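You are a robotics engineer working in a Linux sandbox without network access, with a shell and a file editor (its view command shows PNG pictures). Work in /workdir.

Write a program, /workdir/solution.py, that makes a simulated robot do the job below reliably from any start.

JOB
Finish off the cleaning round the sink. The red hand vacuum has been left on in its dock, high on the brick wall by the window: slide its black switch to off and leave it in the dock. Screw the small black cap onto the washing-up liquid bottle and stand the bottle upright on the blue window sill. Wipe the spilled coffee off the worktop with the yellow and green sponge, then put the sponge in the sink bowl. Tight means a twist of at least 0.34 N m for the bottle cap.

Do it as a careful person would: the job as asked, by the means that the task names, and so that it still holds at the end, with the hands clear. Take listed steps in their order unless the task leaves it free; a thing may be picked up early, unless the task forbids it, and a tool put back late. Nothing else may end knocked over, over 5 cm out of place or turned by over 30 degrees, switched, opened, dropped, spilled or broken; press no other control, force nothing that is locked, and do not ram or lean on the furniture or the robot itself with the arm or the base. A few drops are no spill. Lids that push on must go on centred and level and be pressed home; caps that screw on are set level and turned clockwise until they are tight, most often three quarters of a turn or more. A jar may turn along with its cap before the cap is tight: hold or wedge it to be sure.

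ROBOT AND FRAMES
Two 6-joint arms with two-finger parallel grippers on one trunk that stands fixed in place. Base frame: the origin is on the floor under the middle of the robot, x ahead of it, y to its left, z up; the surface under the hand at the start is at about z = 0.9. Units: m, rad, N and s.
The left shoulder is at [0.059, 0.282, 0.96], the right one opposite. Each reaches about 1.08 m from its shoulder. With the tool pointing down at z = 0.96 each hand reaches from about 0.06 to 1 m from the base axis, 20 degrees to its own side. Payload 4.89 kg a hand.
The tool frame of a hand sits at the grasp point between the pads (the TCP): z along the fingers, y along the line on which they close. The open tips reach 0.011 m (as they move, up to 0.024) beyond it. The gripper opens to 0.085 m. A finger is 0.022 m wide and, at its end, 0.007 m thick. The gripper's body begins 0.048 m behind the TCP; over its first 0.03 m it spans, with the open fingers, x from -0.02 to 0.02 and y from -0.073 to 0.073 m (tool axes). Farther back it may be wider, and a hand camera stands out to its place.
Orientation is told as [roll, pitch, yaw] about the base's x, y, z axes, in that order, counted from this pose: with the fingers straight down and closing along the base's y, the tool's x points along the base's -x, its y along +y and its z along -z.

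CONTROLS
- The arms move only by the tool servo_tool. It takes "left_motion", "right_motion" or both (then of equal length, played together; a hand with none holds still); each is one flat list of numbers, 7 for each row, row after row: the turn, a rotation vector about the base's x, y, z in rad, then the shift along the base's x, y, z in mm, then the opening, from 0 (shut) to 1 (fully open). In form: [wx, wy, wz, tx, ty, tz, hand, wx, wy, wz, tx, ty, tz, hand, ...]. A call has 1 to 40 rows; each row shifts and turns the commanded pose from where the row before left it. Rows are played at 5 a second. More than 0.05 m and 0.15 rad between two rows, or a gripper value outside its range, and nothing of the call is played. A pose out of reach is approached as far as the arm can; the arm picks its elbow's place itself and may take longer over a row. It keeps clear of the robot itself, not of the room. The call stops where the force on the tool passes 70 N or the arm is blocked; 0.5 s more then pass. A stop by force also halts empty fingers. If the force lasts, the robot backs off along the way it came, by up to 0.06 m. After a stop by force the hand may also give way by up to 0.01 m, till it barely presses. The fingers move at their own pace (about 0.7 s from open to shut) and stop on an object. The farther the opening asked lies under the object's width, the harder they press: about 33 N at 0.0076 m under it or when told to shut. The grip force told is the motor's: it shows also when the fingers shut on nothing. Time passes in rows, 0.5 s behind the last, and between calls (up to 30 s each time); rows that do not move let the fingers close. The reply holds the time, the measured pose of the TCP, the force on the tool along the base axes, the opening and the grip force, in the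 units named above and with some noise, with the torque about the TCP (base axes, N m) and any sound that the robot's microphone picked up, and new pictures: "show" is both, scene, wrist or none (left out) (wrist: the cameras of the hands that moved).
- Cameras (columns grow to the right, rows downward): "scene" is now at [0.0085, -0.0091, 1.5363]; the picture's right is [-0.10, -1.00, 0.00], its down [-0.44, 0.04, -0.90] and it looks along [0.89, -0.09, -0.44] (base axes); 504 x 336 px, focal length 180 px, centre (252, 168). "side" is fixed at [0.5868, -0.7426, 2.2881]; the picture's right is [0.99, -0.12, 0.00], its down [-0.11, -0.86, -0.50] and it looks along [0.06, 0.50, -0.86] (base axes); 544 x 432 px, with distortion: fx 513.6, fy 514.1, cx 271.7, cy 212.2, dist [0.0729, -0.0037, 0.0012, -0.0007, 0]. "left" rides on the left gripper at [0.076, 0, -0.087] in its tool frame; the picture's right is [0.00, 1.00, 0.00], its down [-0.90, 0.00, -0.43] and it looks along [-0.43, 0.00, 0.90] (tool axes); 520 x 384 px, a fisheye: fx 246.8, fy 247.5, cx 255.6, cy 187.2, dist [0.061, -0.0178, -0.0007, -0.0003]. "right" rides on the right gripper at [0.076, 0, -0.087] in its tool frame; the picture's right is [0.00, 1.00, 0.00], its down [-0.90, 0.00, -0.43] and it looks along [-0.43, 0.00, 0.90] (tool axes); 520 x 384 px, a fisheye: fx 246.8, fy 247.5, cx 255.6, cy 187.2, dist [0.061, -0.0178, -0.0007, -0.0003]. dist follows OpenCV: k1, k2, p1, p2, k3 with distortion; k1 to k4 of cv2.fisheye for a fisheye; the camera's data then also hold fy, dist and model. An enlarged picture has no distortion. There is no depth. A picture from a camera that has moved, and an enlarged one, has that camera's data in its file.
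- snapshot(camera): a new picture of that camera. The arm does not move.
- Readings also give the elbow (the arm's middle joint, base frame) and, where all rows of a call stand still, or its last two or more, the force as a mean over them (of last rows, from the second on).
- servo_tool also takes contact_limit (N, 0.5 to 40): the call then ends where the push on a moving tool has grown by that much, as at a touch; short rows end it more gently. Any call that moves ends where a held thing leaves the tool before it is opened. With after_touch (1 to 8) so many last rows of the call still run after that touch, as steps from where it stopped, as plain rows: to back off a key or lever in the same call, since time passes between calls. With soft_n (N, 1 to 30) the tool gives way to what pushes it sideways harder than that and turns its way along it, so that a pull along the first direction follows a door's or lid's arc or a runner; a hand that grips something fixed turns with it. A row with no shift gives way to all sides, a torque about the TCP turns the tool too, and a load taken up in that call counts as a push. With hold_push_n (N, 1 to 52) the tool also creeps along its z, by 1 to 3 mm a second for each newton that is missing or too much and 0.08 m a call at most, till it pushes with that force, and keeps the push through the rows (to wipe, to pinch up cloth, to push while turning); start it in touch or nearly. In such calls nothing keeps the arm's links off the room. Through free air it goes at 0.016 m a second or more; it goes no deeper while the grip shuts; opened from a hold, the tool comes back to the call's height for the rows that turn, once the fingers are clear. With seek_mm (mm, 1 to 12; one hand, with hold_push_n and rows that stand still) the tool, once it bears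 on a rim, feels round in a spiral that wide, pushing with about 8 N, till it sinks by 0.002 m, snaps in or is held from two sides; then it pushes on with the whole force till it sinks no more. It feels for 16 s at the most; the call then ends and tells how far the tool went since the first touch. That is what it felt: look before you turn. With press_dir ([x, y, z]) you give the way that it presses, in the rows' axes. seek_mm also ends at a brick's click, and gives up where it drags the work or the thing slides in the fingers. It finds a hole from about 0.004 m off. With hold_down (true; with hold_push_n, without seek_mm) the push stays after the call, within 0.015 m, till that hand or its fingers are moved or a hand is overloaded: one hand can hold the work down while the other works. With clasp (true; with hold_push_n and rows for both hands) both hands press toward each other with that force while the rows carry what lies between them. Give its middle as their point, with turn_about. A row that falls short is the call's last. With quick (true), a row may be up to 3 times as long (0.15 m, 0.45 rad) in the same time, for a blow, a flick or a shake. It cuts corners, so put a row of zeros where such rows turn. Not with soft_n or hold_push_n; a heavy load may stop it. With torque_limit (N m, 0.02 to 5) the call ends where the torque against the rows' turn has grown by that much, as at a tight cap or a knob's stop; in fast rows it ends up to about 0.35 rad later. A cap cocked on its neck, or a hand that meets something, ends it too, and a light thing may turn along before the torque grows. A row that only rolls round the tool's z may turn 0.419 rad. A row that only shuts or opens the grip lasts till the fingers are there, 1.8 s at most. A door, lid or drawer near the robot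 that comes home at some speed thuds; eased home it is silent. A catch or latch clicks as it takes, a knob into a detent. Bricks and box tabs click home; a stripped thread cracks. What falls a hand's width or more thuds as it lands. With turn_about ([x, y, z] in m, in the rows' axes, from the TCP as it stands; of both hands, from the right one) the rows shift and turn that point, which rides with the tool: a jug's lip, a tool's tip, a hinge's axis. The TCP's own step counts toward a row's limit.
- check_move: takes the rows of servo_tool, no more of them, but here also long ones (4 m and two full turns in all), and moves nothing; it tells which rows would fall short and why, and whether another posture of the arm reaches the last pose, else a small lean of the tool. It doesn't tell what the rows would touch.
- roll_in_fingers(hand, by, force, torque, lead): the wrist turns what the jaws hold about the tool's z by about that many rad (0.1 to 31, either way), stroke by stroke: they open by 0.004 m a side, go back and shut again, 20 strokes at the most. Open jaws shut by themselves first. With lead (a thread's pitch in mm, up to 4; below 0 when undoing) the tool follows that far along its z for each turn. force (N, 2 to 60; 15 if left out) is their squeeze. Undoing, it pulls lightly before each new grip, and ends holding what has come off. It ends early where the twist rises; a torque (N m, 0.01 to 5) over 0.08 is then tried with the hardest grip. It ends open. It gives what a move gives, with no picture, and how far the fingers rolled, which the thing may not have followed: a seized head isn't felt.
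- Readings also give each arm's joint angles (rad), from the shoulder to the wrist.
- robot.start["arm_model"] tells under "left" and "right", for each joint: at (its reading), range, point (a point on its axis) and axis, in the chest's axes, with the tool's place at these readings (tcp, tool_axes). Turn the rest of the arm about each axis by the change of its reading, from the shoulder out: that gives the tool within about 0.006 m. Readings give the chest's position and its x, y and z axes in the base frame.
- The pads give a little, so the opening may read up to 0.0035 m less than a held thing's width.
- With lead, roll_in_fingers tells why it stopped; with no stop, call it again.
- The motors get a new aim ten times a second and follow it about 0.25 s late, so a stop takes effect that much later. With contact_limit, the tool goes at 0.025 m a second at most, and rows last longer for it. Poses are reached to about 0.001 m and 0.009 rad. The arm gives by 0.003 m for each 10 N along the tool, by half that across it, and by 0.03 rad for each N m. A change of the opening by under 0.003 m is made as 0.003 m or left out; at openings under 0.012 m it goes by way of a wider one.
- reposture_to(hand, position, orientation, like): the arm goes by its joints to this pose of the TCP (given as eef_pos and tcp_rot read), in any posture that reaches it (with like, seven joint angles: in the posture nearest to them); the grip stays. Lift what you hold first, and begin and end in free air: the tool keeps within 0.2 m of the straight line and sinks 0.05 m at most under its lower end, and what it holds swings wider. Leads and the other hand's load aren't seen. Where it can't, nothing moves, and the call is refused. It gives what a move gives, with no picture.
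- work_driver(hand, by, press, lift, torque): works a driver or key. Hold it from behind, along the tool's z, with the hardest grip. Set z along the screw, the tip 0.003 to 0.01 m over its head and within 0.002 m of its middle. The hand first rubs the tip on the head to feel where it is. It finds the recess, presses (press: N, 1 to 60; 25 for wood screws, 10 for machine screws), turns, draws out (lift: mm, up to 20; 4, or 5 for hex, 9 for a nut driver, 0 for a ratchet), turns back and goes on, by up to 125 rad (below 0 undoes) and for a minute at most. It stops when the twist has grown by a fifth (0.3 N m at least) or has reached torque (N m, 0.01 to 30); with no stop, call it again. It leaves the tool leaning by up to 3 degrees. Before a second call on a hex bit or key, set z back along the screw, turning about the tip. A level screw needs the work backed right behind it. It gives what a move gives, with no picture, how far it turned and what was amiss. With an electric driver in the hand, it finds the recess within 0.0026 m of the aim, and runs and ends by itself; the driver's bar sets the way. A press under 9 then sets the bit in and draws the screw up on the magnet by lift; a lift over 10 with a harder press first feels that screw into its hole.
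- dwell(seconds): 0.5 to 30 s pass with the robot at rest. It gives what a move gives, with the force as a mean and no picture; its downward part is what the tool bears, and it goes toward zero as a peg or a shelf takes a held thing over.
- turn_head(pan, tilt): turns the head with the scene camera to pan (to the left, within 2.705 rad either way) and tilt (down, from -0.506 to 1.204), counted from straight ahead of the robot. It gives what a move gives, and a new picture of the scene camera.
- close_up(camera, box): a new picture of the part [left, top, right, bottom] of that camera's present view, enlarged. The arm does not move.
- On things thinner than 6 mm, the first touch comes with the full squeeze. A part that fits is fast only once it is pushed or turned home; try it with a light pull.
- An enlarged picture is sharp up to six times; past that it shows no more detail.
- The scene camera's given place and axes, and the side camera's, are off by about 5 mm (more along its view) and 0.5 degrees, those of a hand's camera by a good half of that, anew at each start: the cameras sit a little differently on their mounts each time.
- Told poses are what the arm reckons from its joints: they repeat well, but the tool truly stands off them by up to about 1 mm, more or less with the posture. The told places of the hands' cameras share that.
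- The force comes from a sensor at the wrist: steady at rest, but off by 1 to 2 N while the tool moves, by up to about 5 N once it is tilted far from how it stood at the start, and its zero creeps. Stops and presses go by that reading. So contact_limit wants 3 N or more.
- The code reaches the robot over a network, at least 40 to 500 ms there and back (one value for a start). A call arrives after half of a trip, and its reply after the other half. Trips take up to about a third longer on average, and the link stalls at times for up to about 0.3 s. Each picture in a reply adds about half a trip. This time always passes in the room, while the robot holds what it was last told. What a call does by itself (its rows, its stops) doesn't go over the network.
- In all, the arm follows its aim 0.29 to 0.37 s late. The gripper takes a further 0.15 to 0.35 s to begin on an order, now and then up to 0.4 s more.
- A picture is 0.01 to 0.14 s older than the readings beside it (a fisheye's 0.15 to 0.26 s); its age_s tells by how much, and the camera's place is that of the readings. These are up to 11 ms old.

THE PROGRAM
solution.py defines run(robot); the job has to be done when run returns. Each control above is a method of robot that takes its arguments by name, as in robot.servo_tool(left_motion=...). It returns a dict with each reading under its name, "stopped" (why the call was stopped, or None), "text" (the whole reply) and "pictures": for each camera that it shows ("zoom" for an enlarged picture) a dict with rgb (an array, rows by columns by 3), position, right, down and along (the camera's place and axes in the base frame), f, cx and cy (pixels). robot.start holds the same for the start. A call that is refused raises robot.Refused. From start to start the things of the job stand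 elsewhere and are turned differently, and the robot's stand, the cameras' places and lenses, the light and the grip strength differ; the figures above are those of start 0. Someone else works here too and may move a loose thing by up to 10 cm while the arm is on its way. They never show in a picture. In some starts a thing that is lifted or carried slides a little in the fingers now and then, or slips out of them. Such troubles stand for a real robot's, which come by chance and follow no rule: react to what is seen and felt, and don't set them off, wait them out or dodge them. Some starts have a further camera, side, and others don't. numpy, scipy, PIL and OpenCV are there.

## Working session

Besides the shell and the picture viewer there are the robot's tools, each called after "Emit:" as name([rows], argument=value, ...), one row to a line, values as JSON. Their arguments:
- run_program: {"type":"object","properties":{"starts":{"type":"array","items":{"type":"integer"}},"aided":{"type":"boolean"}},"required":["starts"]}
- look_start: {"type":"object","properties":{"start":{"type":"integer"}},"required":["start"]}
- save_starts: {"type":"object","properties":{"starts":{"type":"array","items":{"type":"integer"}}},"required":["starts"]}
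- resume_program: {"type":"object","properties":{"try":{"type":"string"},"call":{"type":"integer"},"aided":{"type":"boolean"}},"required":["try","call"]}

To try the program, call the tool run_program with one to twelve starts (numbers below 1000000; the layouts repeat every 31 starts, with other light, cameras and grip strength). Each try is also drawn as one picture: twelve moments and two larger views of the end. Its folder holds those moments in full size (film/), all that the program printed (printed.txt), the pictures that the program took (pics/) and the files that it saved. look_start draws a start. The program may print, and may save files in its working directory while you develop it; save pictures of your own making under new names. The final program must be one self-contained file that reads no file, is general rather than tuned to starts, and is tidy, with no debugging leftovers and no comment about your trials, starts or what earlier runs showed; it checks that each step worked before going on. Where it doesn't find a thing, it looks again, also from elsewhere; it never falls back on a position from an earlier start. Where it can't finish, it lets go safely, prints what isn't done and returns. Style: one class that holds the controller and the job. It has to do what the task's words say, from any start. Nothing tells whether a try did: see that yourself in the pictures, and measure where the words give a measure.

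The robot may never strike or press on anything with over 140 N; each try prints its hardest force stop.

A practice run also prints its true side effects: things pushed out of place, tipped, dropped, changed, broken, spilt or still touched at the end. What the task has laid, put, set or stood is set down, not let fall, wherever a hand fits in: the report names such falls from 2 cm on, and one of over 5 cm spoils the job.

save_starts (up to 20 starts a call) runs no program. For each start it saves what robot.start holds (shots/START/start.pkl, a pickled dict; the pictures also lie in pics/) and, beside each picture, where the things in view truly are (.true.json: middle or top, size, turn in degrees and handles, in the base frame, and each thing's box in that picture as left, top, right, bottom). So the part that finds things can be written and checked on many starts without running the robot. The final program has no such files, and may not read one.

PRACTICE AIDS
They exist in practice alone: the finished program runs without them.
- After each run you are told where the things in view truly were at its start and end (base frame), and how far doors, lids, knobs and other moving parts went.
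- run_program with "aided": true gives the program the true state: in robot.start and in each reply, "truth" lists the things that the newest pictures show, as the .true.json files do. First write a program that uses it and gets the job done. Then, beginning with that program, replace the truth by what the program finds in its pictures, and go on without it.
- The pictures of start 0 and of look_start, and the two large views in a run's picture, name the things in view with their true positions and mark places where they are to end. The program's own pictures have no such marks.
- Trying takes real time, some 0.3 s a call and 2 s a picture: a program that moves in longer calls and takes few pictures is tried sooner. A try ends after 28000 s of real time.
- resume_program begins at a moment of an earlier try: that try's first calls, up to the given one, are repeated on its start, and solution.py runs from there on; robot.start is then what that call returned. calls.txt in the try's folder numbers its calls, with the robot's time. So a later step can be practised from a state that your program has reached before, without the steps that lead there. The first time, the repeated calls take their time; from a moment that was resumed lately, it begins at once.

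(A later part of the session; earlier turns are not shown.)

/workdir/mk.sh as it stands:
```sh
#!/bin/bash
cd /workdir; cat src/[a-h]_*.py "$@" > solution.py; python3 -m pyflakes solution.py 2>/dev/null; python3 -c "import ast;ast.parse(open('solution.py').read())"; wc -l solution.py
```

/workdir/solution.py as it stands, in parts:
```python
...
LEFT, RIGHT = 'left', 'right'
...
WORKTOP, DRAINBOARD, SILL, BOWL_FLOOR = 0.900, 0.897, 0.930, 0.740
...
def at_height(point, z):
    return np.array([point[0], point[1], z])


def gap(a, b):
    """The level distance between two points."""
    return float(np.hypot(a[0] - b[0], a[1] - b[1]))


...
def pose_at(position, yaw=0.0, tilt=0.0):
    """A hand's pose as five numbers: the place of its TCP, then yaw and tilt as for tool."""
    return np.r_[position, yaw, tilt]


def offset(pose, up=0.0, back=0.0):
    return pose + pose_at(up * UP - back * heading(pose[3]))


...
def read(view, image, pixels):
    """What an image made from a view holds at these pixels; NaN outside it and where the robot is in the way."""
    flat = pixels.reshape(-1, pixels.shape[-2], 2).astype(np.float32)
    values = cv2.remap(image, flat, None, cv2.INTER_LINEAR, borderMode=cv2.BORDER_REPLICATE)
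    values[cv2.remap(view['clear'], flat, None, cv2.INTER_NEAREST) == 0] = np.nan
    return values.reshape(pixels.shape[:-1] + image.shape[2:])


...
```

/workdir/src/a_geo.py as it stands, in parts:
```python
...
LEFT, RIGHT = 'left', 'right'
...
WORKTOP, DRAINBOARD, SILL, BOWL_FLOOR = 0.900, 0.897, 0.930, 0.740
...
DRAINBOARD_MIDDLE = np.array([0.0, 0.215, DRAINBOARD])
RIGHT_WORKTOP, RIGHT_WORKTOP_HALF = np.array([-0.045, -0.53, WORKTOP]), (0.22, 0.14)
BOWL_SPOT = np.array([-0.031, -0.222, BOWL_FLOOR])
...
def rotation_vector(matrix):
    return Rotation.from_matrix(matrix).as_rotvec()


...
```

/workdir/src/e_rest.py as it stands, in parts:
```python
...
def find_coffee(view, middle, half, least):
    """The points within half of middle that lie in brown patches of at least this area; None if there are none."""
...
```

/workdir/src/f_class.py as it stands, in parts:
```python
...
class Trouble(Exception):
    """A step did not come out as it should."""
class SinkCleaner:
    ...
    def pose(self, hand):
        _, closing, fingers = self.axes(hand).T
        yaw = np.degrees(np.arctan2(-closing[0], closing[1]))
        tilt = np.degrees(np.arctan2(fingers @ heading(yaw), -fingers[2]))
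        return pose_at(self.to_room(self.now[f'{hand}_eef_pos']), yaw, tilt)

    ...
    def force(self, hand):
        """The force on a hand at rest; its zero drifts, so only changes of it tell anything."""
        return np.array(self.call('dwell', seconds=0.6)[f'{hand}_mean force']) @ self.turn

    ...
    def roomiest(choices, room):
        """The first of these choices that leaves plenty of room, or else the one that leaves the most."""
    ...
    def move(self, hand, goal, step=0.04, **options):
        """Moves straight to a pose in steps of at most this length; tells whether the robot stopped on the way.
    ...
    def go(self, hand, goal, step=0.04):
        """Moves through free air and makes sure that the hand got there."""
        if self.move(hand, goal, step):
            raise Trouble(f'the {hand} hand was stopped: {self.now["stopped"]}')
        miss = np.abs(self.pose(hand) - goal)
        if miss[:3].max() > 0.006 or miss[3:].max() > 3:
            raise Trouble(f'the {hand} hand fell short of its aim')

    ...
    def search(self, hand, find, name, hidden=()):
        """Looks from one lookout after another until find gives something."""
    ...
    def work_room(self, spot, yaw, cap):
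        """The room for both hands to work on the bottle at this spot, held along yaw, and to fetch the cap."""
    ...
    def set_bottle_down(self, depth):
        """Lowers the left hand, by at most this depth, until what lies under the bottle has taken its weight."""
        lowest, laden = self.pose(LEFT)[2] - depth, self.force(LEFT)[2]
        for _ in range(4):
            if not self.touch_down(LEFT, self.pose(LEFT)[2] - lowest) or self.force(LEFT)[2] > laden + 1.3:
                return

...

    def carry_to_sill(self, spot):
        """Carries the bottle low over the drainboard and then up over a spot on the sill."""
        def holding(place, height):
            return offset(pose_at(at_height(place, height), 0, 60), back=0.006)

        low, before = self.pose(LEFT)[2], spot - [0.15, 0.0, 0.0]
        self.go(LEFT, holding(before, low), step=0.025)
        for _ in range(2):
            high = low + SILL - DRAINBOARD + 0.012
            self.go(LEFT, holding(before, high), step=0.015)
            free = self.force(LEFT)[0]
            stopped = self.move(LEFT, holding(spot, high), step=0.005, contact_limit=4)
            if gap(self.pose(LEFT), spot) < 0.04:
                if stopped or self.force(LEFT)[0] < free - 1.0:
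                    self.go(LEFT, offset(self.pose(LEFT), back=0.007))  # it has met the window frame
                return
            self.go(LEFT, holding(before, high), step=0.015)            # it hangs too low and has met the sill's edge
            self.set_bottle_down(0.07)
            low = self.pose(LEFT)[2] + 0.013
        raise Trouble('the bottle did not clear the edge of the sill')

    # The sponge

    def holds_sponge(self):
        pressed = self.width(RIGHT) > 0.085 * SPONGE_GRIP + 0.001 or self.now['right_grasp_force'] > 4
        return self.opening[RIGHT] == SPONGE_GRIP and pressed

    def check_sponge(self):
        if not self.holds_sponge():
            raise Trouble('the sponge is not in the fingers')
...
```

```bash
cd /workdir && python3 - <<'E'
s=open('src/f_class.py').read()
a=s.index("    def carry_to_sill(self, spot):"); b=s.index("    # The sponge")
s=s[:a]+'''    def carry_to_sill(self, spot):
        """Carries the bottle low over the drainboard and then up over a spot on the sill, feeling its way."""
        def holding(place, height):
            return offset(pose_at(at_height(place, height), 0, 60), back=0.006)

        low, before = self.pose(LEFT)[2], spot - [0.18, 0.0, 0.0]
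        for _ in range(4):
            if self.move(LEFT, holding(before, low), step=0.005, contact_limit=4):
                self.go(LEFT, offset(self.pose(LEFT), back=0.007))
            else:
                high = low + SILL - DRAINBOARD + 0.012
                self.go(LEFT, holding(before, high), step=0.015)
                free = self.force(LEFT)[0]
                stopped = self.move(LEFT, holding(spot, high), step=0.005, contact_limit=4)
                if gap(self.pose(LEFT), spot) < 0.04:
                    if stopped or self.force(LEFT)[0] < free - 2.0:
                        self.go(LEFT, offset(self.pose(LEFT), back=0.007))  # off the window frame
                    return
                self.go(LEFT, holding(before, high), step=0.015)
            self.set_bottle_down(0.07)  # it has caught on an edge: feel how low it now hangs in the fingers
            low = self.pose(LEFT)[2] + 0.013
            self.go(LEFT, offset(self.pose(LEFT), up=0.013), step=0.006)
        raise Trouble('the bottle keeps catching on its way to the sill')

'''+s[b:]
open('src/f_class.py','w').write(s)
E
grep -n "BOTTLE_HEIGHT" src/*.py *.py | grep -v solution; ./mk.sh; awk 'length>120' solution.py | wc -l; awk '{ if (length>m) m=length } END {print m}' solution.py; python3 - <<'E'
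import ast,re
s=open('/workdir/solution.py').read()
t=ast.parse(s)
names=set()
for n in ast.walk(t):
    if isinstance(n,(ast.FunctionDef,ast.ClassDef)): names.add(n.name)
for n in t.body:
    if isinstance(n,ast.Assign):
        for x in ast.walk(n.targets[0]):
            if isinstance(x,ast.Name): names.add(x.id)
for n in sorted(names):
    c=len(re.findall(r'\b'+n+r'\b',s))
    if c<2: print('unused',n)
E
```

```text
src/a_geo.py:44:BOTTLE_FLATNESS, BOTTLE_HEIGHT, CAPPED_HEIGHT = 0.62, 0.176, 0.180
1124 solution.py
5
126
unused BOTTLE_HEIGHT
unused __init__
```

```bash
cd /workdir && grep -h -o "TROUBLE.*" runs/0{1,2}*/log.txt | sort | uniq -c | sort -rn | cut -c1-200; grep -l TROUBLE runs/0{1,2}*/log.txt; cat mv.py; python3 mv.py 020 | cut -c1-250 | head -70
```

```text
      5 TROUBLE stand_bottle_on_sill Trouble('the left hand fell short of its aim')
      5 TROUBLE cap_bottle Trouble('the neck of the bottle is not seen')
      2 TROUBLE stand_bottle_on_sill Trouble('the bottle was not found')
      2 TROUBLE cap_bottle Trouble('the bottle stands askew')
      2 TROUBLE cap_bottle Trouble('the bottle did not come up')
      1 TROUBLE stand_bottle_on_sill Trouble('the bottle did not clear the edge of the sill')
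runs/012_start10/log.txt
runs/013_start10/log.txt
runs/014_start11/log.txt
runs/016_start16/log.txt
runs/016_start21/log.txt
runs/020_start125/log.txt
runs/020_start131/log.txt
import sys,glob,json,numpy as np
for d in sorted(sum([glob.glob(f'runs/{r}_start*') for r in sys.argv[1:]],[])):
    try: P=json.load(open(d+'/log.json'))
    except Exception as e: print(d,e); continue
    out=[]
    for name in ('washing-up liquid bottle','bottle cap','sponge'):
        last=None
        for p in P:
            t=p['truth'].get(name)
            if t is None: continue
            c=np.array(t['centre'])
            if last is not None and np.linalg.norm(c-last)>0.012:
                out.append(f"{name.split()[-1]}@{p['n']}:{p['tag'].split('/')[-2:][0]}:{np.linalg.norm(c-last)*1000:.0f}")
            last=c
    print(d[5:],' '.join(out))
020_start124 bottle@51:look_down_on_bottle:141 bottle@133:stand_bottle_on_sill:358 cap@106:free_spot_on_sill:235 cap@133:stand_bottle_on_sill:358 sponge@160:coffee_left:168 sponge@166:sees_sponge_in_bowl:424
020_start125 bottle@81:look_down_on_bottle:192 bottle@159:stand_bottle_on_sill:356 cap@136:free_spot_on_sill:235 cap@159:stand_bottle_on_sill:356 sponge@186:coffee_left:175 sponge@192:sees_sponge_in_bowl:425
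020_start126 bottle@53:look_down_on_bottle:79 bottle@130:stand_bottle_on_sill:355 cap@107:free_spot_on_sill:243 cap@130:stand_bottle_on_sill:355 sponge@157:coffee_left:172 sponge@163:sees_sponge_in_bowl:423
020_start127 bottle@53:look_down_on_bottle:148 bottle@132:stand_bottle_on_sill:357 cap@109:free_spot_on_sill:240 cap@132:stand_bottle_on_sill:357 sponge@159:coffee_left:222 sponge@165:sees_sponge_in_bowl:422
020_start128 bottle@53:look_down_on_bottle:164 bottle@135:stand_bottle_on_sill:362 cap@108:free_spot_on_sill:244 cap@135:stand_bottle_on_sill:362 sponge@162:coffee_left:172 sponge@168:sees_sponge_in_bowl:415
020_start129 bottle@51:look_down_on_bottle:87 bottle@129:stand_bottle_on_sill:361 cap@106:free_spot_on_sill:239 cap@129:stand_bottle_on_sill:361 sponge@156:coffee_left:187 sponge@162:sees_sponge_in_bowl:422
020_start130 bottle@51:look_down_on_bottle:121 bottle@129:stand_bottle_on_sill:354 cap@105:free_spot_on_sill:238 cap@129:stand_bottle_on_sill:354 sponge@156:coffee_left:195 sponge@162:sees_sponge_in_bowl:421
020_start131 bottle@51:look_down_on_bottle:182 bottle@153:stand_bottle_on_sill:361 cap@130:free_spot_on_sill:233 cap@153:stand_bottle_on_sill:361 sponge@180:coffee_left:190 sponge@186:sees_sponge_in_bowl:424
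020_start132 bottle@52:look_down_on_bottle:97 bottle@130:stand_bottle_on_sill:339 cap@107:free_spot_on_sill:238 cap@130:stand_bottle_on_sill:339 sponge@157:coffee_left:183 sponge@163:sees_sponge_in_bowl:420
020_start133 bottle@55:look_down_on_bottle:156 bottle@133:stand_bottle_on_sill:361 cap@110:free_spot_on_sill:239 cap@133:stand_bottle_on_sill:360 sponge@160:coffee_left:161 sponge@166:sees_sponge_in_bowl:415
020_start134 bottle@53:look_down_on_bottle:102 bottle@131:stand_bottle_on_sill:358 cap@108:free_spot_on_sill:228 cap@131:stand_bottle_on_sill:358 sponge@158:coffee_left:218 sponge@164:sees_sponge_in_bowl:432
020_start7127 bottle@51:look_down_on_bottle:218 bottle@129:stand_bottle_on_sill:364 cap@106:free_spot_on_sill:240 cap@129:stand_bottle_on_sill:364 sponge@156:coffee_left:176 sponge@162:sees_sponge_in_bowl:419
```

```bash
cd /workdir && for r in 020_start125 020_start131 016_start21; do echo == $r; grep -B14 TROUBLE runs/$r/log.txt | cut -c1-210 | sed -e 's/cap_bottle\///'; done
```

```text
== 020_start125
#40 t=57     way_round [[-0.01, 0.138, 0.897]] true None 0.0s
#41 t=59 shift_bottle/force l [0.0464, 0.3236, 1.0782] [10.0, 30.0] F [0.93, 0.42, -0.68] T [-0.02, 0.02, 0.02] w 0.0591 g 0.0
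#42 t=60 shift_bottle/grip l [0.0464, 0.3236, 1.0782] [10.0, 30.0] F [1.1, 0.6, -0.7] T [-0.04, 0.05, 0.02] w 0.0228 g 29.7
#43 t=62 shift_bottle/lift_bottle l [0.0465, 0.3237, 1.0871] [10.0, 30.0] F [0.4, 1.2, -1.1] T [-0.09, -0.09, -0.06] w 0.0228 g 29.8
#44 t=63 shift_bottle/lift_bottle/force l [0.0465, 0.3237, 1.0871] [10.0, 30.0] F [0.51, 1.1, -0.42] T [-0.07, -0.06, -0.05] w 0.0228 g 29.7
#45 t=64 shift_bottle/set_bottle_down/force l [0.0465, 0.3237, 1.0871] [10.0, 30.0] F [0.57, 1.14, -0.24] T [-0.05, -0.06, -0.04] w 0.0228 g 30.4
#46 t=65 shift_bottle/set_bottle_down/touch_down l [0.0463, 0.3237, 1.0871] [10.0, 30.0] F [1.0, 1.2, -0.5] T [-0.07, -0.15, -0.04] w 0.0228 g 29.6 stopped in row 3 (left hand): the force on the tool
#47 t=66 shift_bottle/set_bottle_down/force l [0.0463, 0.3237, 1.0871] [10.0, 30.0] F [0.83, 1.03, -0.89] T [-0.05, -0.1, -0.02] w 0.0228 g 29.6
#48 t=68 shift_bottle/set_bottle_down/touch_down l [0.0468, 0.3235, 1.0872] [10.0, 30.0] F [0.1, 1.1, -0.7] T [-0.03, -0.1, -0.04] w 0.0228 g 30.0 stopped in row 3 (left hand): the force on the tool 
#49 t=69 shift_bottle/set_bottle_down/force l [0.0468, 0.3235, 1.0872] [10.0, 30.0] F [0.12, 1.27, -1.29] T [-0.05, -0.12, -0.06] w 0.0228 g 29.3
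#50 t=70 shift_bottle/set_bottle_down/touch_down l [0.0465, 0.3236, 1.0871] [10.0, 30.0] F [0.5, 1.3, -1.1] T [-0.08, -0.22, -0.05] w 0.0228 g 29.5 stopped in row 3 (left hand): the force on the tool
#51 t=72 shift_bottle/set_bottle_down/force l [0.0465, 0.3237, 1.0871] [10.0, 30.0] F [0.44, 1.17, -1.27] T [-0.06, -0.16, -0.04] w 0.0228 g 29.9
#52 t=73 shift_bottle/set_bottle_down/touch_down l [0.0464, 0.3237, 1.0871] [10.0, 30.0] F [0.6, 1.0, -0.8] T [-0.08, -0.14, -0.04] w 0.0228 g 29.0 stopped in row 3 (left hand): the force on the tool
#53 t=74 shift_bottle/set_bottle_down/force l [0.0464, 0.3237, 1.0871] [10.0, 30.0] F [0.52, 1.08, -1.23] T [-0.09, -0.18, -0.05] w 0.0228 g 30.3
#53 t=74 TROUBLE cap_bottle Trouble('the bottle did not come up')
== 020_start131
#38 t=60 shift_bottle/grip l [0.0101, 0.3135, 1.0776] [10.0, 30.0] F [0.4, -0.7, 0.7] T [-0.04, 0.08, -0.02] w 0.0216 g 31.5
#39 t=61 shift_bottle/lift_bottle l [0.0103, 0.3139, 1.0864] [10.0, 30.0] F [-0.4, 0.1, -2.6] T [-0.04, -0.08, -0.07] w 0.0144 g 31.6
#40 t=63 shift_bottle/lift_bottle/force l [0.0104, 0.314, 1.0868] [10.0, 30.0] F [-0.25, 0.17, -2.54] T [-0.07, -0.06, -0.09] w 0.0144 g 31.8
#41 t=67 shift_bottle l [-0.0215, 0.1353, 1.0873] [10.0, 30.0] F [0.4, 0.0, -1.8] T [-0.02, 0.1, -0.07] w 0.0144 g 31.5
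#42 t=71 shift_bottle l [-0.0177, 0.1461, 1.0875] [-45.0, 30.0] F [-1.8, -1.4, -1.5] T [0.26, -0.19, 0.12] w 0.0144 g 32.2
#43 t=72 shift_bottle/set_bottle_down/force l [-0.0179, 0.1461, 1.0874] [-45.0, 30.0] F [-1.73, -0.99, -1.43] T [0.25, -0.19, 0.1] w 0.0144 g 32.0
#44 t=74 shift_bottle/set_bottle_down/touch_down l [-0.0179, 0.1461, 1.0797] [-45.0, 30.0] F [-1.0, -1.1, -1.2] T [0.24, -0.07, 0.06] w 0.0144 g 31.7 stopped in row 7 (left hand): the force on the to
#45 t=76 shift_bottle/set_bottle_down/force l [-0.0179, 0.1462, 1.08] [-45.0, 30.0] F [-1.19, -1.17, -1.34] T [0.19, -0.1, 0.07] w 0.0144 g 31.9
#46 t=77 shift_bottle/set_bottle_down/touch_down l [-0.0176, 0.1464, 1.0795] [-45.0, 30.0] F [-0.8, -1.1, 1.0] T [0.22, -0.08, 0.07] w 0.0144 g 31.7 stopped in row 3 (left hand): the force on the too
#47 t=78 shift_bottle/set_bottle_down/force l [-0.0176, 0.1464, 1.0795] [-45.0, 30.0] F [-0.74, -1.13, 0.67] T [0.24, -0.09, 0.06] w 0.0144 g 32.4
#48 t=80 shift_bottle/grip l [-0.0176, 0.1463, 1.0795] [-45.0, 30.0] F [-1.2, -1.1, 0.9] T [0.21, -0.1, 0.09] w 0.0592 g 0.2
#49 t=82 shift_bottle l [-0.0177, 0.1464, 1.1497] [-45.0, 30.0] F [-0.6, -1.1, 0.0] T [0.16, -0.09, 0.03] w 0.0592 g 0.1
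#50 t=85 hold_bottle/look_down_on_bottle l [-0.0106, 0.1375, 1.1567] [0.0, 0.0] F [-0.6, -0.1, -0.4] T [0.0, -0.09, -0.01] w 0.0592 g 0.1
#51 t=85     find_bottle [[-0.009, 0.136, 0.897], 135] true ([-0.0066, 0.1361, 0.985], 139.0, 0) 0.1s
#51 t=85 TROUBLE cap_bottle Trouble('the bottle stands askew')
== 016_start21
#31 t=47     find_bottle [[-0.027, 0.131, 0.897], 75] true ([-0.029, 0.132, 0.985], 79.0, 0) 0.6s
#32 t=49 search l [-0.0803, 0.2096, 1.2496] [-0.0, 5.0] F [-0.2, 0.3, 0.3] T [-0.04, 0.0, -0.01] w 0.0853 g 0.1
#33 t=49     find_cap [[-0.104, 0.287, 0.897], 0.0] true ([-0.104, 0.288, 0.907], -90.0, 0) 0.9s
#34 t=53 shift_bottle/approach l [-0.039, 0.1301, 1.1679] [10.0, 30.0] F [-1.5, -0.4, 1.7] T [0.05, -0.05, -0.03] w 0.0591 g 0.0
#35 t=53     find_bottle [[-0.028, 0.133, 0.897], 80] true ([-0.029, 0.132, 0.985], 79.0, 0) 0.1s
#36 t=54 shift_bottle/approach l [-0.0388, 0.1302, 1.1177] [10.0, 30.0] F [-1.1, -0.4, 1.8] T [0.04, -0.02, -0.02] w 0.0591 g 0.2
#37 t=54     find_bottle [[-0.028, 0.133, 0.897], 85] true ([-0.029, 0.132, 0.985], 79.0, 0) 0.1s
#38 t=56 shift_bottle/approach l [-0.0395, 0.1317, 1.0778] [10.0, 30.0] F [-1.2, -1.2, 1.4] T [0.15, -0.05, 0.04] w 0.0591 g 0.0
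#38 t=56     way_round [[-0.01, 0.138, 0.897]] true None 0.0s
#39 t=58 shift_bottle/force l [-0.0395, 0.1317, 1.0781] [10.0, 30.0] F [-1.21, -1.22, 1.56] T [0.15, -0.04, 0.05] w 0.0591 g 0.1
#40 t=60 shift_bottle/grip l [-0.0395, 0.1317, 1.0781] [10.0, 30.0] F [-1.3, -1.1, 1.7] T [0.15, -0.05, 0.02] w 0.0224 g 31.8
#41 t=61 shift_bottle/lift_bottle l [-0.039, 0.1316, 1.0872] [10.0, 30.0] F [-0.8, -1.2, 1.4] T [0.1, -0.11, 0.0] w 0.0224 g 31.4
#42 t=62 shift_bottle/lift_bottle/force l [-0.0389, 0.1315, 1.0872] [10.0, 30.0] F [-0.53, -1.17, 1.13] T [0.1, 0.01, 0.01] w 0.0224 g 31.8
#43 t=64 shift_bottle/touch_down l [-0.0389, 0.1314, 1.0871] [10.0, 30.0] F [-0.7, -1.3, 1.2] T [0.0, -0.06, -0.02] w 0.0224 g 32.3 stopped in row 3 (left hand): the force on the tool changed by as m
#43 t=64 TROUBLE cap_bottle Trouble('the bottle did not come up')
```

```bash
cd /workdir && sed -i 's/^BOTTLE_FLATNESS, BOTTLE_HEIGHT, CAPPED_HEIGHT = 0.62, 0.176, 0.180/BOTTLE_FLATNESS, CAPPED_HEIGHT = 0.62, 0.180/' src/a_geo.py && ./mk.sh && awk 'length>120 {print FILENAME": "FNR": "$0}' src/*.py; sed -n 85,100p runs/020_start132/calls.txt | cut -c1-300
```

```text
1124 solution.py
src/a_geo.py: 1: """Finishes the cleaning round the sink: vacuum off, bottle capped and on the sill, coffee wiped up, sponge in the bowl."""
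src/f_class.py: 28:     return [(rotation_vector(turned[k + 1] @ turned[k].T), (poses[k + 1] - poses[k])[:3]) for k in range(len(poses) - 1)]
src/f_class.py: 197:         """A picture with its camera in the room frame, and a mask of where neither the robot nor hidden is in the way."""
src/f_class.py: 376:         yaw = self.roomiest(np.linspace(np.clip(long_side, -10, 50), facing, 4), lambda yaw: self.work_room(foot, yaw, cap))
src/f_class.py: 598:             self.spill = self.search(RIGHT, lambda view: find_coffee(view, RIGHT_WORKTOP, RIGHT_WORKTOP_HALF, 3e-4), 'coffee')
85 178.0 s servo_tool
86 179.6 s servo_tool
87 181.2 s servo_tool
88 182.9 s servo_tool
89 184.5 s servo_tool
90 186.2 s servo_tool
91 187.8 s servo_tool
92 189.7 s servo_tool
93 191.3 s servo_tool
94 193.0 s servo_tool
95 194.7 s servo_tool
96 196.3 s servo_tool
97 197.9 s servo_tool
98 199.7 s servo_tool
99 201.3 s servo_tool
100 202.6 s servo_tool
```

```bash
cd /workdir && python3 - <<'E'
s=open('src/a_geo.py').read()
s=s.replace('"""Finishes the cleaning round the sink: vacuum off, bottle capped and on the sill, coffee wiped up, sponge in the bowl."""','"""Finishes the cleaning round the sink.\n\nThe vacuum is switched off, the bottle capped and stood on the sill, the coffee wiped up and the sponge put in the bowl.\n"""')
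open('src/a_geo.py','w').write(s)
s=open('src/f_class.py').read()
s=s.replace("""    return [(rotation_vector(turned[k + 1] @ turned[k].T), (poses[k + 1] - poses[k])[:3]) for k in range(len(poses) - 1)]
""","""    turns = [rotation_vector(after @ before.T) for before, after in zip(turned, turned[1:])]
    return list(zip(turns, np.diff(poses, axis=0)[:, :3]))
""")
s=s.replace('"""A picture with its camera in the room frame, and a mask of where neither the robot nor hidden is in the way."""','"""A picture with its camera in the room frame, and a mask of where the robot and hidden are not in the way."""')
s=s.replace("""        yaw = self.roomiest(np.linspace(np.clip(long_side, -10, 50), facing, 4), lambda yaw: self.work_room(foot, yaw, cap))
""","""        yaws = np.linspace(np.clip(long_side, -10, 50), facing, 4)
        yaw = self.roomiest(yaws, lambda yaw: self.work_room(foot, yaw, cap))
""")
s=s.replace("""            self.spill = self.search(RIGHT, lambda view: find_coffee(view, RIGHT_WORKTOP, RIGHT_WORKTOP_HALF, 3e-4), 'coffee')
""","""            self.spill = self.search(RIGHT, lambda view: find_coffee(view, RIGHT_WORKTOP, (0.22, 0.14), 3e-4), 'coffee')
""")
open('src/f_class.py','w').write(s)
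s=open('src/a_geo.py').read()
s=s.replace("RIGHT_WORKTOP, RIGHT_WORKTOP_HALF = np.array([-0.045, -0.53, WORKTOP]), (0.22, 0.14)","RIGHT_WORKTOP = np.array([-0.045, -0.53, WORKTOP])")
open('src/a_geo.py','w').write(s)
E
./mk.sh hook.py; awk 'length>120 {print FILENAME": "FNR": "$0}' src/*.py
```

```text
1191 solution.py
```

Emit:
run_program(starts=[132,130,9159,10175,11191,12207,13223,14239])

```text
start 132: the program ran to its end; ended at 369 s after 168 calls; force stops 0; side effects: none; picture: runs/021_start132/film.png
truly, at the start (base frame, m): vacuum switch middle [0.809, -0.442, 1.683], slid to 0.009 (shut 0.0, open 0.009); washing-up liquid bottle middle [0.548, 0.131, 0.985], turned 95.0 degrees; window sill top [0.974, 0.05, 0.93], turned -90.0 degrees; sponge middle [0.709, -0.433, 0.916]; sink bowl top [0.631, -0.121, 0.74], turned -90.0 degrees; roll of sandwich bags middle [0.718, 0.518, 1.242], turned -90.0 degrees; bottle cap middle [0.53, 0.34, 0.907], turned -90.0 degrees; roll of freezer bags middle [0.743, 0.553, 1.255], turned -90.0 degrees; tap spout middle [0.762, 0.033, 1.148], turned to 0.0 degrees (shut -15.0, open 95.0); waste knob middle [0.468, 0.079, 0.908], turned to -0.0 degrees (shut 0.0, open 70.0); roll of bin bags middle [0.743, 0.602, 1.257], turned -90.0 degrees; ice cube bag box middle [0.742, 0.602, 1.295], turned 0.0 degrees; washing soda box middle [0.685, 0.684, 1.298], turned -90.0 degrees; tap lever middle [0.784, -0.007, 1.012], turned to 0.0 degrees (shut 0.0, open 30.0); soap pump middle [0.896, 0.496, 1.134], slid to -0.0 (shut 0.0, open 0.013)
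truly, at the end (base frame, m): vacuum switch middle [0.812, -0.442, 1.674], slid to 0.0001 (shut 0.0, open 0.009); washing-up liquid bottle middle [0.971, 0.258, 1.018], turned -5.0 degrees; window sill top [0.974, 0.05, 0.93], turned -90.0 degrees; sponge middle [0.605, -0.171, 0.756]; sink bowl top [0.631, -0.121, 0.74], turned -90.0 degrees; tap spout middle [0.762, 0.033, 1.148], turned to 0.0 degrees (shut -15.0, open 95.0); waste knob middle [0.468, 0.079, 0.908], turned to -0.0 degrees (shut 0.0, open 70.0); tap lever middle [0.784, -0.007, 1.012], turned to 0.0 degrees (shut 0.0, open 30.0); soap pump middle [0.896, 0.496, 1.134], slid to -0.0 (shut 0.0, open 0.013); bottle cap middle [0.971, 0.258, 1.1], turned 102.0 degrees; tap temperature collar middle [0.784, 0.01, 0.963], turned to -0.0 degrees (shut -30.0, open 45.0)
truly, parts that move: vacuum switch slides from 0 (shut) to 9 (open) mm: 9 at the start, 0 to 9 on the way, 0.1 at the end; tap spout turns from -15 (shut) to 95 (open) degrees: 0 at the start, 0 to 0 on the way, 0 at the end; waste knob turns from 0 (shut) to 70 (open) degrees: -0 at the start, -0 to -0 on the way, -0 at the end; tap lever turns from 0 (shut) to 30 (open) degrees: 0 at the start, 0 to 0 on the way, 0 at the end; soap pump slides from 0 (shut) to 13 (open) mm: -0 at the start, -0 to -0 on the way, -0 at the end; tap temperature collar turns from -30 (shut) to 45 (open) degrees: -0 at the start, -0 to -0 on the way, -0 at the end; capsule lid turns from 0 (shut) to 95 (open) degrees: -0 at the start, -0 to -0 on the way, -0 at the end; waste pin slides from 0 (shut) to 11 (open) mm: -0 at the start, -0 to -0 on the way, -0 at the end
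#166 t=369 END

start 130: the program ran to its end; ended at 338 s after 167 calls; force stops 0; side effects: none; picture: runs/021_start130/film.png
truly, at the start (base frame, m): vacuum switch middle [0.809, -0.492, 1.683], slid to 0.009 (shut 0.0, open 0.009); washing-up liquid bottle middle [0.698, 0.232, 0.985], turned 46.0 degrees; window sill top [0.974, 0.0, 0.93], turned -90.0 degrees; sponge middle [0.713, -0.439, 0.917]; sink bowl top [0.631, -0.171, 0.74], turned -90.0 degrees; bottle cap middle [0.53, 0.29, 0.907], turned -90.0 degrees; roll of freezer bags middle [0.743, 0.503, 1.255], turned -90.0 degrees; roll of bin bags middle [0.743, 0.552, 1.257], turned -90.0 degrees; ice cube bag box middle [0.742, 0.552, 1.295], turned 0.0 degrees; tap spout middle [0.762, -0.017, 1.148], turned to 0.0 degrees (shut -15.0, open 95.0); washing soda box middle [0.685, 0.634, 1.298], turned -90.0 degrees; waste knob middle [0.468, 0.029, 0.908], turned to -0.0 degrees (shut 0.0, open 70.0); tap lever middle [0.784, -0.057, 1.012], turned to 0.0 degrees (shut 0.0, open 30.0); soap pump middle [0.896, 0.446, 1.134], slid to -0.0 (shut 0.0, open 0.013); pack of sponge cloths middle [0.747, 0.561, 1.483], turned -90.0 degrees; right stop valve middle [0.845, 0.534, 1.064], turned to 360.0 degrees (shut 0.0, open 360.0)
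truly, at the end (base frame, m): vacuum switch middle [0.811, -0.492, 1.674], slid to 0.0 (shut 0.0, open 0.009); washing-up liquid bottle middle [0.969, 0.209, 1.018], turned -3.0 degrees; window sill top [0.974, 0.0, 0.93], turned -90.0 degrees; sponge middle [0.597, -0.222, 0.756]; sink bowl top [0.631, -0.171, 0.74], turned -90.0 degrees; tap spout middle [0.762, -0.017, 1.148], turned to 0.0 degrees (shut -15.0, open 95.0); waste knob middle [0.468, 0.029, 0.908], turned to -0.0 degrees (shut 0.0, open 70.0); soap pump middle [0.896, 0.446, 1.134], slid to -0.0 (shut 0.0, open 0.013); bottle cap middle [0.969, 0.209, 1.1], turned 112.0 degrees; washing soda box middle [0.685, 0.634, 1.298], turned -90.0 degrees; tap temperature collar middle [0.784, -0.04, 0.963], turned to -0.0 degrees (shut -30.0, open 45.0)
truly, parts that move: vacuum switch slides from 0 (shut) to 9 (open) mm: 9 at the start, -0 to 9 on the way, 0 at the end; tap spout turns from -15 (shut) to 95 (open) degrees: 0 at the start, 0 to 0 on the way, 0 at the end; waste knob turns from 0 (shut) to 70 (open) degrees: -0 at the start, -0 to -0 on the way, -0 at the end; tap lever turns from 0 (shut) to 30 (open) degrees: 0 at the start, 0 to 0 on the way, 0 at the end; soap pump slides from 0 (shut) to 13 (open) mm: -0 at the start, -0 to -0 on the way, -0 at the end; right stop valve turns from 0 (shut) to 360 (open) degrees: 360 at the start, 360 to 360 on the way, 360 at the end; tap temperature collar turns from -30 (shut) to 45 (open) degrees: -0 at the start, -0 to -0 on the way, -0 at the end; left stop valve turns from 0 (shut) to 360 (open) degrees: 360 at the start, 360 to 360 on the way, 360 at the end
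#165 t=338 END

start 9159: the program ran to its end; ended at 318 s after 168 calls; force stops 0; side effects: none; picture: runs/021_start9159/film.png
truly, at the start (base frame, m): vacuum switch middle [0.809, -0.442, 1.683], slid to 0.009 (shut 0.0, open 0.009); washing-up liquid bottle middle [0.455, 0.202, 0.985], turned -76.0 degrees; window sill top [0.974, 0.05, 0.93], turned -90.0 degrees; sponge middle [0.721, -0.502, 0.916]; sink bowl top [0.631, -0.121, 0.74], turned -90.0 degrees; bottle cap middle [0.53, 0.34, 0.907], turned -90.0 degrees; roll of freezer bags middle [0.743, 0.553, 1.255], turned -90.0 degrees; tap spout middle [0.762, 0.033, 1.148], turned to 0.0 degrees (shut -15.0, open 95.0); waste knob middle [0.468, 0.079, 0.908], turned to -0.0 degrees (shut 0.0, open 70.0); roll of bin bags middle [0.743, 0.602, 1.257], turned -90.0 degrees; ice cube bag box middle [0.742, 0.602, 1.295], turned 0.0 degrees; washing soda box middle [0.685, 0.684, 1.298], turned -90.0 degrees; soap pump middle [0.896, 0.496, 1.134], slid to -0.0 (shut 0.0, open 0.013)
truly, at the end (base frame, m): vacuum switch middle [0.809, -0.442, 1.674], slid to -0.0 (shut 0.0, open 0.009); washing-up liquid bottle middle [0.973, 0.257, 1.018], turned -179.0 degrees; window sill top [0.974, 0.05, 0.93], turned -90.0 degrees; sponge middle [0.6, -0.174, 0.756]; sink bowl top [0.631, -0.121, 0.74], turned -90.0 degrees; tap spout middle [0.762, 0.033, 1.148], turned to 0.0 degrees (shut -15.0, open 95.0); waste knob middle [0.468, 0.079, 0.908], turned to -0.0 degrees (shut 0.0, open 70.0); tap lever middle [0.784, -0.007, 1.012], turned to 0.0 degrees (shut 0.0, open 30.0); soap pump middle [0.896, 0.496, 1.134], slid to -0.0 (shut 0.0, open 0.013); tap temperature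 collar middle [0.784, 0.01, 0.963], turned to -0.0 degrees (shut -30.0, open 45.0); bottle cap middle [0.973, 0.257, 1.1], turned 100.0 degrees; washing soda box middle [0.685, 0.684, 1.298], turned -90.0 degrees; capsule lid middle [0.727, -0.682, 1.113], turned to -0.0 degrees (shut 0.0, open 95.0)
truly, parts that move: vacuum switch slides from 0 (shut) to 9 (open) mm: 9 at the start, -0 to 9 on the way, -0 at the end; tap spout turns from -15 (shut) to 95 (open) degrees: 0 at the start, 0 to 0 on the way, 0 at the end; waste knob turns from 0 (shut) to 70 (open) degrees: -0 at the start, -0 to -0 on the way, -0 at the end; soap pump slides from 0 (shut) to 13 (open) mm: -0 at the start, -0 to -0 on the way, -0 at the end; tap temperature collar turns from -30 (shut) to 45 (open) degrees: -0 at the start, -0 to -0 on the way, -0 at the end; capsule lid turns from 0 (shut) to 95 (open) degrees: -0 at the start, -0 to -0 on the way, -0 at the end; tap lever turns from 0 (shut) to 30 (open) degrees: 0 at the start, 0 to 0 on the way, 0 at the end; waste pin slides from 0 (shut) to 11 (open) mm: -0 at the start, -0 to -0 on the way, -0 at the end
#166 t=318 END

start 10175: the program ran to its end; ended at 333 s after 170 calls; force stops 0; side effects: none; picture: runs/021_start10175/film.png
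truly, at the start (base frame, m): vacuum switch middle [0.809, -0.442, 1.683], slid to 0.009 (shut 0.0, open 0.009); washing-up liquid bottle middle [0.647, 0.372, 0.985], turned -115.0 degrees; window sill top [0.974, 0.05, 0.93], turned -90.0 degrees; sponge middle [0.716, -0.492, 0.916]; sink bowl top [0.631, -0.121, 0.74], turned -90.0 degrees; roll of sandwich bags middle [0.718, 0.518, 1.242], turned -90.0 degrees; bottle cap middle [0.53, 0.34, 0.907], turned -90.0 degrees; roll of freezer bags middle [0.743, 0.553, 1.255], turned -90.0 degrees; tap spout middle [0.762, 0.033, 1.148], turned to 0.0 degrees (shut -15.0, open 95.0); waste knob middle [0.468, 0.079, 0.908], turned to -0.0 degrees (shut 0.0, open 70.0); roll of bin bags middle [0.743, 0.602, 1.257], turned -90.0 degrees; ice cube bag box middle [0.742, 0.602, 1.295], turned 0.0 degrees; washing soda box middle [0.685, 0.684, 1.298], turned -90.0 degrees; tap lever middle [0.784, -0.007, 1.012], turned to 0.0 degrees (shut 0.0, open 30.0); soap pump middle [0.896, 0.496, 1.134], slid to -0.0 (shut 0.0, open 0.013)
truly, at the end (base frame, m): vacuum switch middle [0.812, -0.442, 1.674], slid to -0.0 (shut 0.0, open 0.009); washing-up liquid bottle middle [0.968, 0.26, 1.018], turned 175.0 degrees; window sill top [0.974, 0.05, 0.93], turned -90.0 degrees; sponge middle [0.6, -0.17, 0.756]; sink bowl top [0.631, -0.121, 0.74], turned -90.0 degrees; roll of sandwich bags middle [0.718, 0.518, 1.242], turned -90.0 degrees; tap spout middle [0.762, 0.033, 1.148], turned to 0.0 degrees (shut -15.0, open 95.0); roll of freezer bags middle [0.743, 0.553, 1.255], turned -90.0 degrees; roll of bin bags middle [0.743, 0.602, 1.257], turned -90.0 degrees; ice cube bag box middle [0.742, 0.602, 1.295], turned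 0.0 degrees; waste knob middle [0.468, 0.079, 0.908], turned to -0.0 degrees (shut 0.0, open 70.0); tap lever middle [0.784, -0.007, 1.012], turned to 0.0 degrees (shut 0.0, open 30.0); soap pump middle [0.896, 0.496, 1.134], slid to -0.0 (shut 0.0, open 0.013); bottle cap middle [0.968, 0.26, 1.1], turned 111.0 degrees; washing soda box middle [0.685, 0.684, 1.298], turned -90.0 degrees; tap temperature collar middle [0.784, 0.01, 0.963], turned to -0.0 degrees (shut -30.0, open 45.0)
truly, parts that move: vacuum switch slides from 0 (shut) to 9 (open) mm: 9 at the start, -0 to 9 on the way, -0 at the end; tap spout turns from -15 (shut) to 95 (open) degrees: 0 at the start, 0 to 0 on the way, 0 at the end; waste knob turns from 0 (shut) to 70 (open) degrees: -0 at the start, -0 to -0 on the way, -0 at the end; tap lever turns from 0 (shut) to 30 (open) degrees: 0 at the start, 0 to 0 on the way, 0 at the end; soap pump slides from 0 (shut) to 13 (open) mm: -0 at the start, -0 to -0 on the way, -0 at the end; tap temperature collar turns from -30 (shut) to 45 (open) degrees: -0 at the start, -0 to -0 on the way, -0 at the end; right stop valve turns from 0 (shut) to 360 (open) degrees: 360 at the start, 360 to 360 on the way, 360 at the end; left stop valve turns from 0 (shut) to 360 (open) degrees: 360 at the start, 360 to 360 on the way, 360 at the end
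#168 t=333 END

start 11191: the program ran to its end; ended at 333 s after 178 calls; force stops 0; side effects: none; picture: runs/021_start11191/film.png
truly, at the start (base frame, m): vacuum switch middle [0.809, -0.442, 1.683], slid to 0.009 (shut 0.0, open 0.009); washing-up liquid bottle middle [0.631, 0.336, 0.985], turned 134.0 degrees; window sill top [0.974, 0.05, 0.93], turned -90.0 degrees; sponge middle [0.678, -0.433, 0.916]; sink bowl top [0.631, -0.121, 0.74], turned -90.0 degrees; bottle cap middle [0.53, 0.34, 0.907], turned -90.0 degrees; roll of freezer bags middle [0.743, 0.553, 1.255], turned -90.0 degrees; tap spout middle [0.762, 0.033, 1.148], turned to 0.0 degrees (shut -15.0, open 95.0); waste knob middle [0.468, 0.079, 0.908], turned to -0.0 degrees (shut 0.0, open 70.0); roll of bin bags middle [0.743, 0.602, 1.257], turned -90.0 degrees; ice cube bag box middle [0.742, 0.602, 1.295], turned 0.0 degrees; washing soda box middle [0.685, 0.684, 1.298], turned -90.0 degrees; soap pump middle [0.896, 0.496, 1.134], slid to -0.0 (shut 0.0, open 0.013)
truly, at the end (base frame, m): vacuum switch middle [0.809, -0.442, 1.674], slid to -0.0 (shut 0.0, open 0.009); washing-up liquid bottle middle [0.973, 0.259, 1.018], turned -180.0 degrees; window sill top [0.974, 0.05, 0.93], turned -90.0 degrees; sponge middle [0.599, -0.17, 0.756]; sink bowl top [0.631, -0.121, 0.74], turned -90.0 degrees; tap spout middle [0.762, 0.033, 1.148], turned to 0.0 degrees (shut -15.0, open 95.0); roll of bin bags middle [0.743, 0.602, 1.257], turned -90.0 degrees; waste knob middle [0.468, 0.079, 0.908], turned to -0.0 degrees (shut 0.0, open 70.0); tap lever middle [0.784, -0.007, 1.012], turned to 0.0 degrees (shut 0.0, open 30.0); soap pump middle [0.896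, 0.496, 1.134], slid to -0.0 (shut 0.0, open 0.013); washing soda box middle [0.685, 0.684, 1.298], turned -90.0 degrees; bottle cap middle [0.973, 0.259, 1.1], turned 97.0 degrees; tap temperature collar middle [0.784, 0.01, 0.963], turned to -0.0 degrees (shut -30.0, open 45.0)
truly, parts that move: vacuum switch slides from 0 (shut) to 9 (open) mm: 9 at the start, -0 to 9 on the way, -0 at the end; tap spout turns from -15 (shut) to 95 (open) degrees: 0 at the start, 0 to 0 on the way, 0 at the end; waste knob turns from 0 (shut) to 70 (open) degrees: -0 at the start, -0 to -0 on the way, -0 at the end; soap pump slides from 0 (shut) to 13 (open) mm: -0 at the start, -0 to -0 on the way, -0 at the end; tap temperature collar turns from -30 (shut) to 45 (open) degrees: -0 at the start, -0 to -0 on the way, -0 at the end; tap lever turns from 0 (shut) to 30 (open) degrees: 0 at the start, 0 to 0 on the way, 0 at the end; right stop valve turns from 0 (shut) to 360 (open) degrees: 360 at the start, 360 to 360 on the way, 360 at the end; left stop valve turns from 0 (shut) to 360 (open) degrees: 360 at the start, 360 to 360 on the way, 360 at the end
#176 t=333 END

start 12207: the program ran to its end; ended at 321 s after 174 calls; force stops 0; side effects: none; picture: runs/021_start12207/film.png
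truly, at the start (base frame, m): vacuum switch middle [0.809, -0.442, 1.683], slid to 0.009 (shut 0.0, open 0.009); washing-up liquid bottle middle [0.74, 0.254, 0.986], turned 16.0 degrees; window sill top [0.974, 0.05, 0.93], turned -90.0 degrees; sponge middle [0.715, -0.394, 0.916]; sink bowl top [0.631, -0.121, 0.74], turned -90.0 degrees; roll of sandwich bags middle [0.718, 0.518, 1.242], turned -90.0 degrees; bottle cap middle [0.53, 0.34, 0.907], turned -90.0 degrees; roll of freezer bags middle [0.743, 0.553, 1.255], turned -90.0 degrees; tap spout middle [0.762, 0.033, 1.148], turned to 0.0 degrees (shut -15.0, open 95.0); waste knob middle [0.468, 0.079, 0.908], turned to -0.0 degrees (shut 0.0, open 70.0); roll of bin bags middle [0.743, 0.602, 1.257], turned -90.0 degrees; ice cube bag box middle [0.742, 0.602, 1.295], turned 0.0 degrees; washing soda box middle [0.685, 0.684, 1.298], turned -90.0 degrees; tap lever middle [0.784, -0.007, 1.012], turned to 0.0 degrees (shut 0.0, open 30.0); soap pump middle [0.896, 0.496, 1.134], slid to -0.0 (shut 0.0, open 0.013)
truly, at the end (base frame, m): vacuum switch middle [0.808, -0.443, 1.674], slid to 0.0001 (shut 0.0, open 0.009); washing-up liquid bottle middle [0.974, 0.261, 1.018], turned -6.0 degrees; window sill top [0.974, 0.05, 0.93], turned -90.0 degrees; sponge middle [0.599, -0.17, 0.756]; sink bowl top [0.631, -0.121, 0.74], turned -90.0 degrees; roll of sandwich bags middle [0.718, 0.518, 1.242], turned -90.0 degrees; tap spout middle [0.762, 0.033, 1.148], turned to 0.0 degrees (shut -15.0, open 95.0); roll of freezer bags middle [0.743, 0.553, 1.255], turned -90.0 degrees; roll of bin bags middle [0.743, 0.602, 1.257], turned -90.0 degrees; ice cube bag box middle [0.742, 0.602, 1.295], turned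 0.0 degrees; waste knob middle [0.468, 0.079, 0.908], turned to -0.0 degrees (shut 0.0, open 70.0); tap lever middle [0.784, -0.007, 1.012], turned to 0.0 degrees (shut 0.0, open 30.0); soap pump middle [0.896, 0.496, 1.134], slid to -0.0 (shut 0.0, open 0.013); washing soda box middle [0.685, 0.684, 1.298], turned -90.0 degrees; bottle cap middle [0.974, 0.261, 1.1], turned 97.0 degrees; tap temperature collar middle [0.784, 0.01, 0.963], turned to -0.0 degrees (shut -30.0, open 45.0)
truly, parts that move: vacuum switch slides from 0 (shut) to 9 (open) mm: 9 at the start, 0.1 to 9 on the way, 0.1 at the end; tap spout turns from -15 (shut) to 95 (open) degrees: 0 at the start, 0 to 0 on the way, 0 at the end; waste knob turns from 0 (shut) to 70 (open) degrees: -0 at the start, -0 to -0 on the way, -0 at the end; tap lever turns from 0 (shut) to 30 (open) degrees: 0 at the start, 0 to 0 on the way, 0 at the end; soap pump slides from 0 (shut) to 13 (open) mm: -0 at the start, -0 to -0 on the way, -0 at the end; tap temperature collar turns from -30 (shut) to 45 (open) degrees: -0 at the start, -0 to -0 on the way, -0 at the end; right stop valve turns from 0 (shut) to 360 (open) degrees: 360 at the start, 360 to 360 on the way, 360 at the end; waste pin slides from 0 (shut) to 11 (open) mm: -0 at the start, -0 to -0 on the way, -0 at the end
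#172 t=321 END

start 13223: the program ran to its end; ended at 345 s after 170 calls; force stops 0; side effects: none; picture: runs/021_start13223/film.png
truly, at the start (base frame, m): vacuum switch middle [0.809, -0.442, 1.683], slid to 0.009 (shut 0.0, open 0.009); washing-up liquid bottle middle [0.718, 0.321, 0.985], turned -160.0 degrees; window sill top [0.974, 0.05, 0.93], turned -90.0 degrees; sponge middle [0.714, -0.496, 0.916]; sink bowl top [0.631, -0.121, 0.74], turned -90.0 degrees; roll of sandwich bags middle [0.718, 0.518, 1.242], turned -90.0 degrees; bottle cap middle [0.53, 0.34, 0.907], turned -90.0 degrees; roll of freezer bags middle [0.743, 0.553, 1.255], turned -90.0 degrees; tap spout middle [0.762, 0.033, 1.148], turned to 0.0 degrees (shut -15.0, open 95.0); waste knob middle [0.468, 0.079, 0.908], turned to -0.0 degrees (shut 0.0, open 70.0); roll of bin bags middle [0.743, 0.602, 1.257], turned -90.0 degrees; ice cube bag box middle [0.742, 0.602, 1.295], turned 0.0 degrees; washing soda box middle [0.685, 0.684, 1.298], turned -90.0 degrees; tap lever middle [0.784, -0.007, 1.012], turned to 0.0 degrees (shut 0.0, open 30.0); soap pump middle [0.896, 0.496, 1.134], slid to -0.0 (shut 0.0, open 0.013)
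truly, at the end (base frame, m): vacuum switch middle [0.809, -0.442, 1.674], slid to 0.0 (shut 0.0, open 0.009); washing-up liquid bottle middle [0.976, 0.258, 1.018], turned 175.0 degrees; window sill top [0.974, 0.05, 0.93], turned -90.0 degrees; sponge middle [0.605, -0.174, 0.756]; sink bowl top [0.631, -0.121, 0.74], turned -90.0 degrees; tap spout middle [0.762, 0.033, 1.148], turned to 0.0 degrees (shut -15.0, open 95.0); waste knob middle [0.468, 0.079, 0.908], turned to -0.0 degrees (shut 0.0, open 70.0); tap lever middle [0.784, -0.007, 1.012], turned to 0.0 degrees (shut 0.0, open 30.0); soap pump middle [0.896, 0.496, 1.134], slid to -0.0 (shut 0.0, open 0.013); tap temperature collar middle [0.784, 0.01, 0.963], turned to -0.0 degrees (shut -30.0, open 45.0); bottle cap middle [0.976, 0.258, 1.1], turned 105.0 degrees; capsule lid middle [0.727, -0.682, 1.113], turned to -0.0 degrees (shut 0.0, open 95.0); washing soda box middle [0.685, 0.684, 1.298], turned -90.0 degrees
truly, parts that move: vacuum switch slides from 0 (shut) to 9 (open) mm: 9 at the start, 0 to 9 on the way, 0 at the end; tap spout turns from -15 (shut) to 95 (open) degrees: 0 at the start, 0 to 0 on the way, 0 at the end; waste knob turns from 0 (shut) to 70 (open) degrees: -0 at the start, -0 to -0 on the way, -0 at the end; tap lever turns from 0 (shut) to 30 (open) degrees: 0 at the start, 0 to 0 on the way, 0 at the end; soap pump slides from 0 (shut) to 13 (open) mm: -0 at the start, -0 to -0 on the way, -0 at the end; tap temperature collar turns from -30 (shut) to 45 (open) degrees: -0 at the start, -0 to -0 on the way, -0 at the end; capsule lid turns from 0 (shut) to 95 (open) degrees: -0 at the start, -0 to -0 on the way, -0 at the end; right stop valve turns from 0 (shut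) to 360 (open) degrees: 360 at the start, 360 to 360 on the way, 360 at the end
#168 t=345 END

start 14239: the program ran to its end; ended at 349 s after 169 calls; force stops 0; side effects: none; picture: runs/021_start14239/film.png
truly, at the start (base frame, m): vacuum switch middle [0.809, -0.442, 1.683], slid to 0.009 (shut 0.0, open 0.009); washing-up liquid bottle middle [0.521, 0.186, 0.985], turned -107.0 degrees; window sill top [0.974, 0.05, 0.93], turned -90.0 degrees; sponge middle [0.75, -0.39, 0.916]; sink bowl top [0.631, -0.121, 0.74], turned -90.0 degrees; roll of sandwich bags middle [0.718, 0.518, 1.242], turned -90.0 degrees; bottle cap middle [0.53, 0.34, 0.907], turned -90.0 degrees; roll of freezer bags middle [0.743, 0.553, 1.255], turned -90.0 degrees; tap spout middle [0.762, 0.033, 1.148], turned to 0.0 degrees (shut -15.0, open 95.0); waste knob middle [0.468, 0.079, 0.908], turned to -0.0 degrees (shut 0.0, open 70.0); roll of bin bags middle [0.743, 0.602, 1.257], turned -90.0 degrees; ice cube bag box middle [0.742, 0.602, 1.295], turned 0.0 degrees; washing soda box middle [0.685, 0.684, 1.298], turned -90.0 degrees; tap lever middle [0.784, -0.007, 1.012], turned to 0.0 degrees (shut 0.0, open 30.0); soap pump middle [0.896, 0.496, 1.134], slid to -0.0 (shut 0.0, open 0.013)
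truly, at the end (base frame, m): vacuum switch middle [0.812, -0.442, 1.674], slid to 0.0 (shut 0.0, open 0.009); washing-up liquid bottle middle [0.977, 0.26, 1.018], turned 176.0 degrees; window sill top [0.974, 0.05, 0.93], turned -90.0 degrees; sponge middle [0.603, -0.17, 0.756]; sink bowl top [0.631, -0.121, 0.74], turned -90.0 degrees; tap spout middle [0.762, 0.033, 1.148], turned to 0.0 degrees (shut -15.0, open 95.0); roll of freezer bags middle [0.743, 0.553, 1.255], turned -90.0 degrees; ice cube bag box middle [0.742, 0.602, 1.295], turned 0.0 degrees; waste knob middle [0.468, 0.079, 0.908], turned to -0.0 degrees (shut 0.0, open 70.0); tap lever middle [0.784, -0.007, 1.012], turned to 0.0 degrees (shut 0.0, open 30.0); soap pump middle [0.896, 0.496, 1.134], slid to -0.0 (shut 0.0, open 0.013); washing soda box middle [0.685, 0.684, 1.298], turned -90.0 degrees; tap temperature collar middle [0.784, 0.01, 0.963], turned to -0.0 degrees (shut -30.0, open 45.0); bottle cap middle [0.977, 0.26, 1.1], turned 108.0 degrees
truly, parts that move: vacuum switch slides from 0 (shut) to 9 (open) mm: 9 at the start, 0 to 9 on the way, 0 at the end; tap spout turns from -15 (shut) to 95 (open) degrees: 0 at the start, 0 to 0 on the way, 0 at the end; waste knob turns from 0 (shut) to 70 (open) degrees: -0 at the start, -0 to -0 on the way, -0 at the end; tap lever turns from 0 (shut) to 30 (open) degrees: 0 at the start, 0 to 0 on the way, 0 at the end; soap pump slides from 0 (shut) to 13 (open) mm: -0 at the start, -0 to -0 on the way, -0 at the end; tap temperature collar turns from -30 (shut) to 45 (open) degrees: -0 at the start, -0 to -0 on the way, -0 at the end; waste pin slides from 0 (shut) to 11 (open) mm: -0 at the start, -0 to -0 on the way, -0 at the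 end; right stop valve turns from 0 (shut) to 360 (open) degrees: 360 at the start, 360 to 360 on the way, 360 at the end
#167 t=349 END
```

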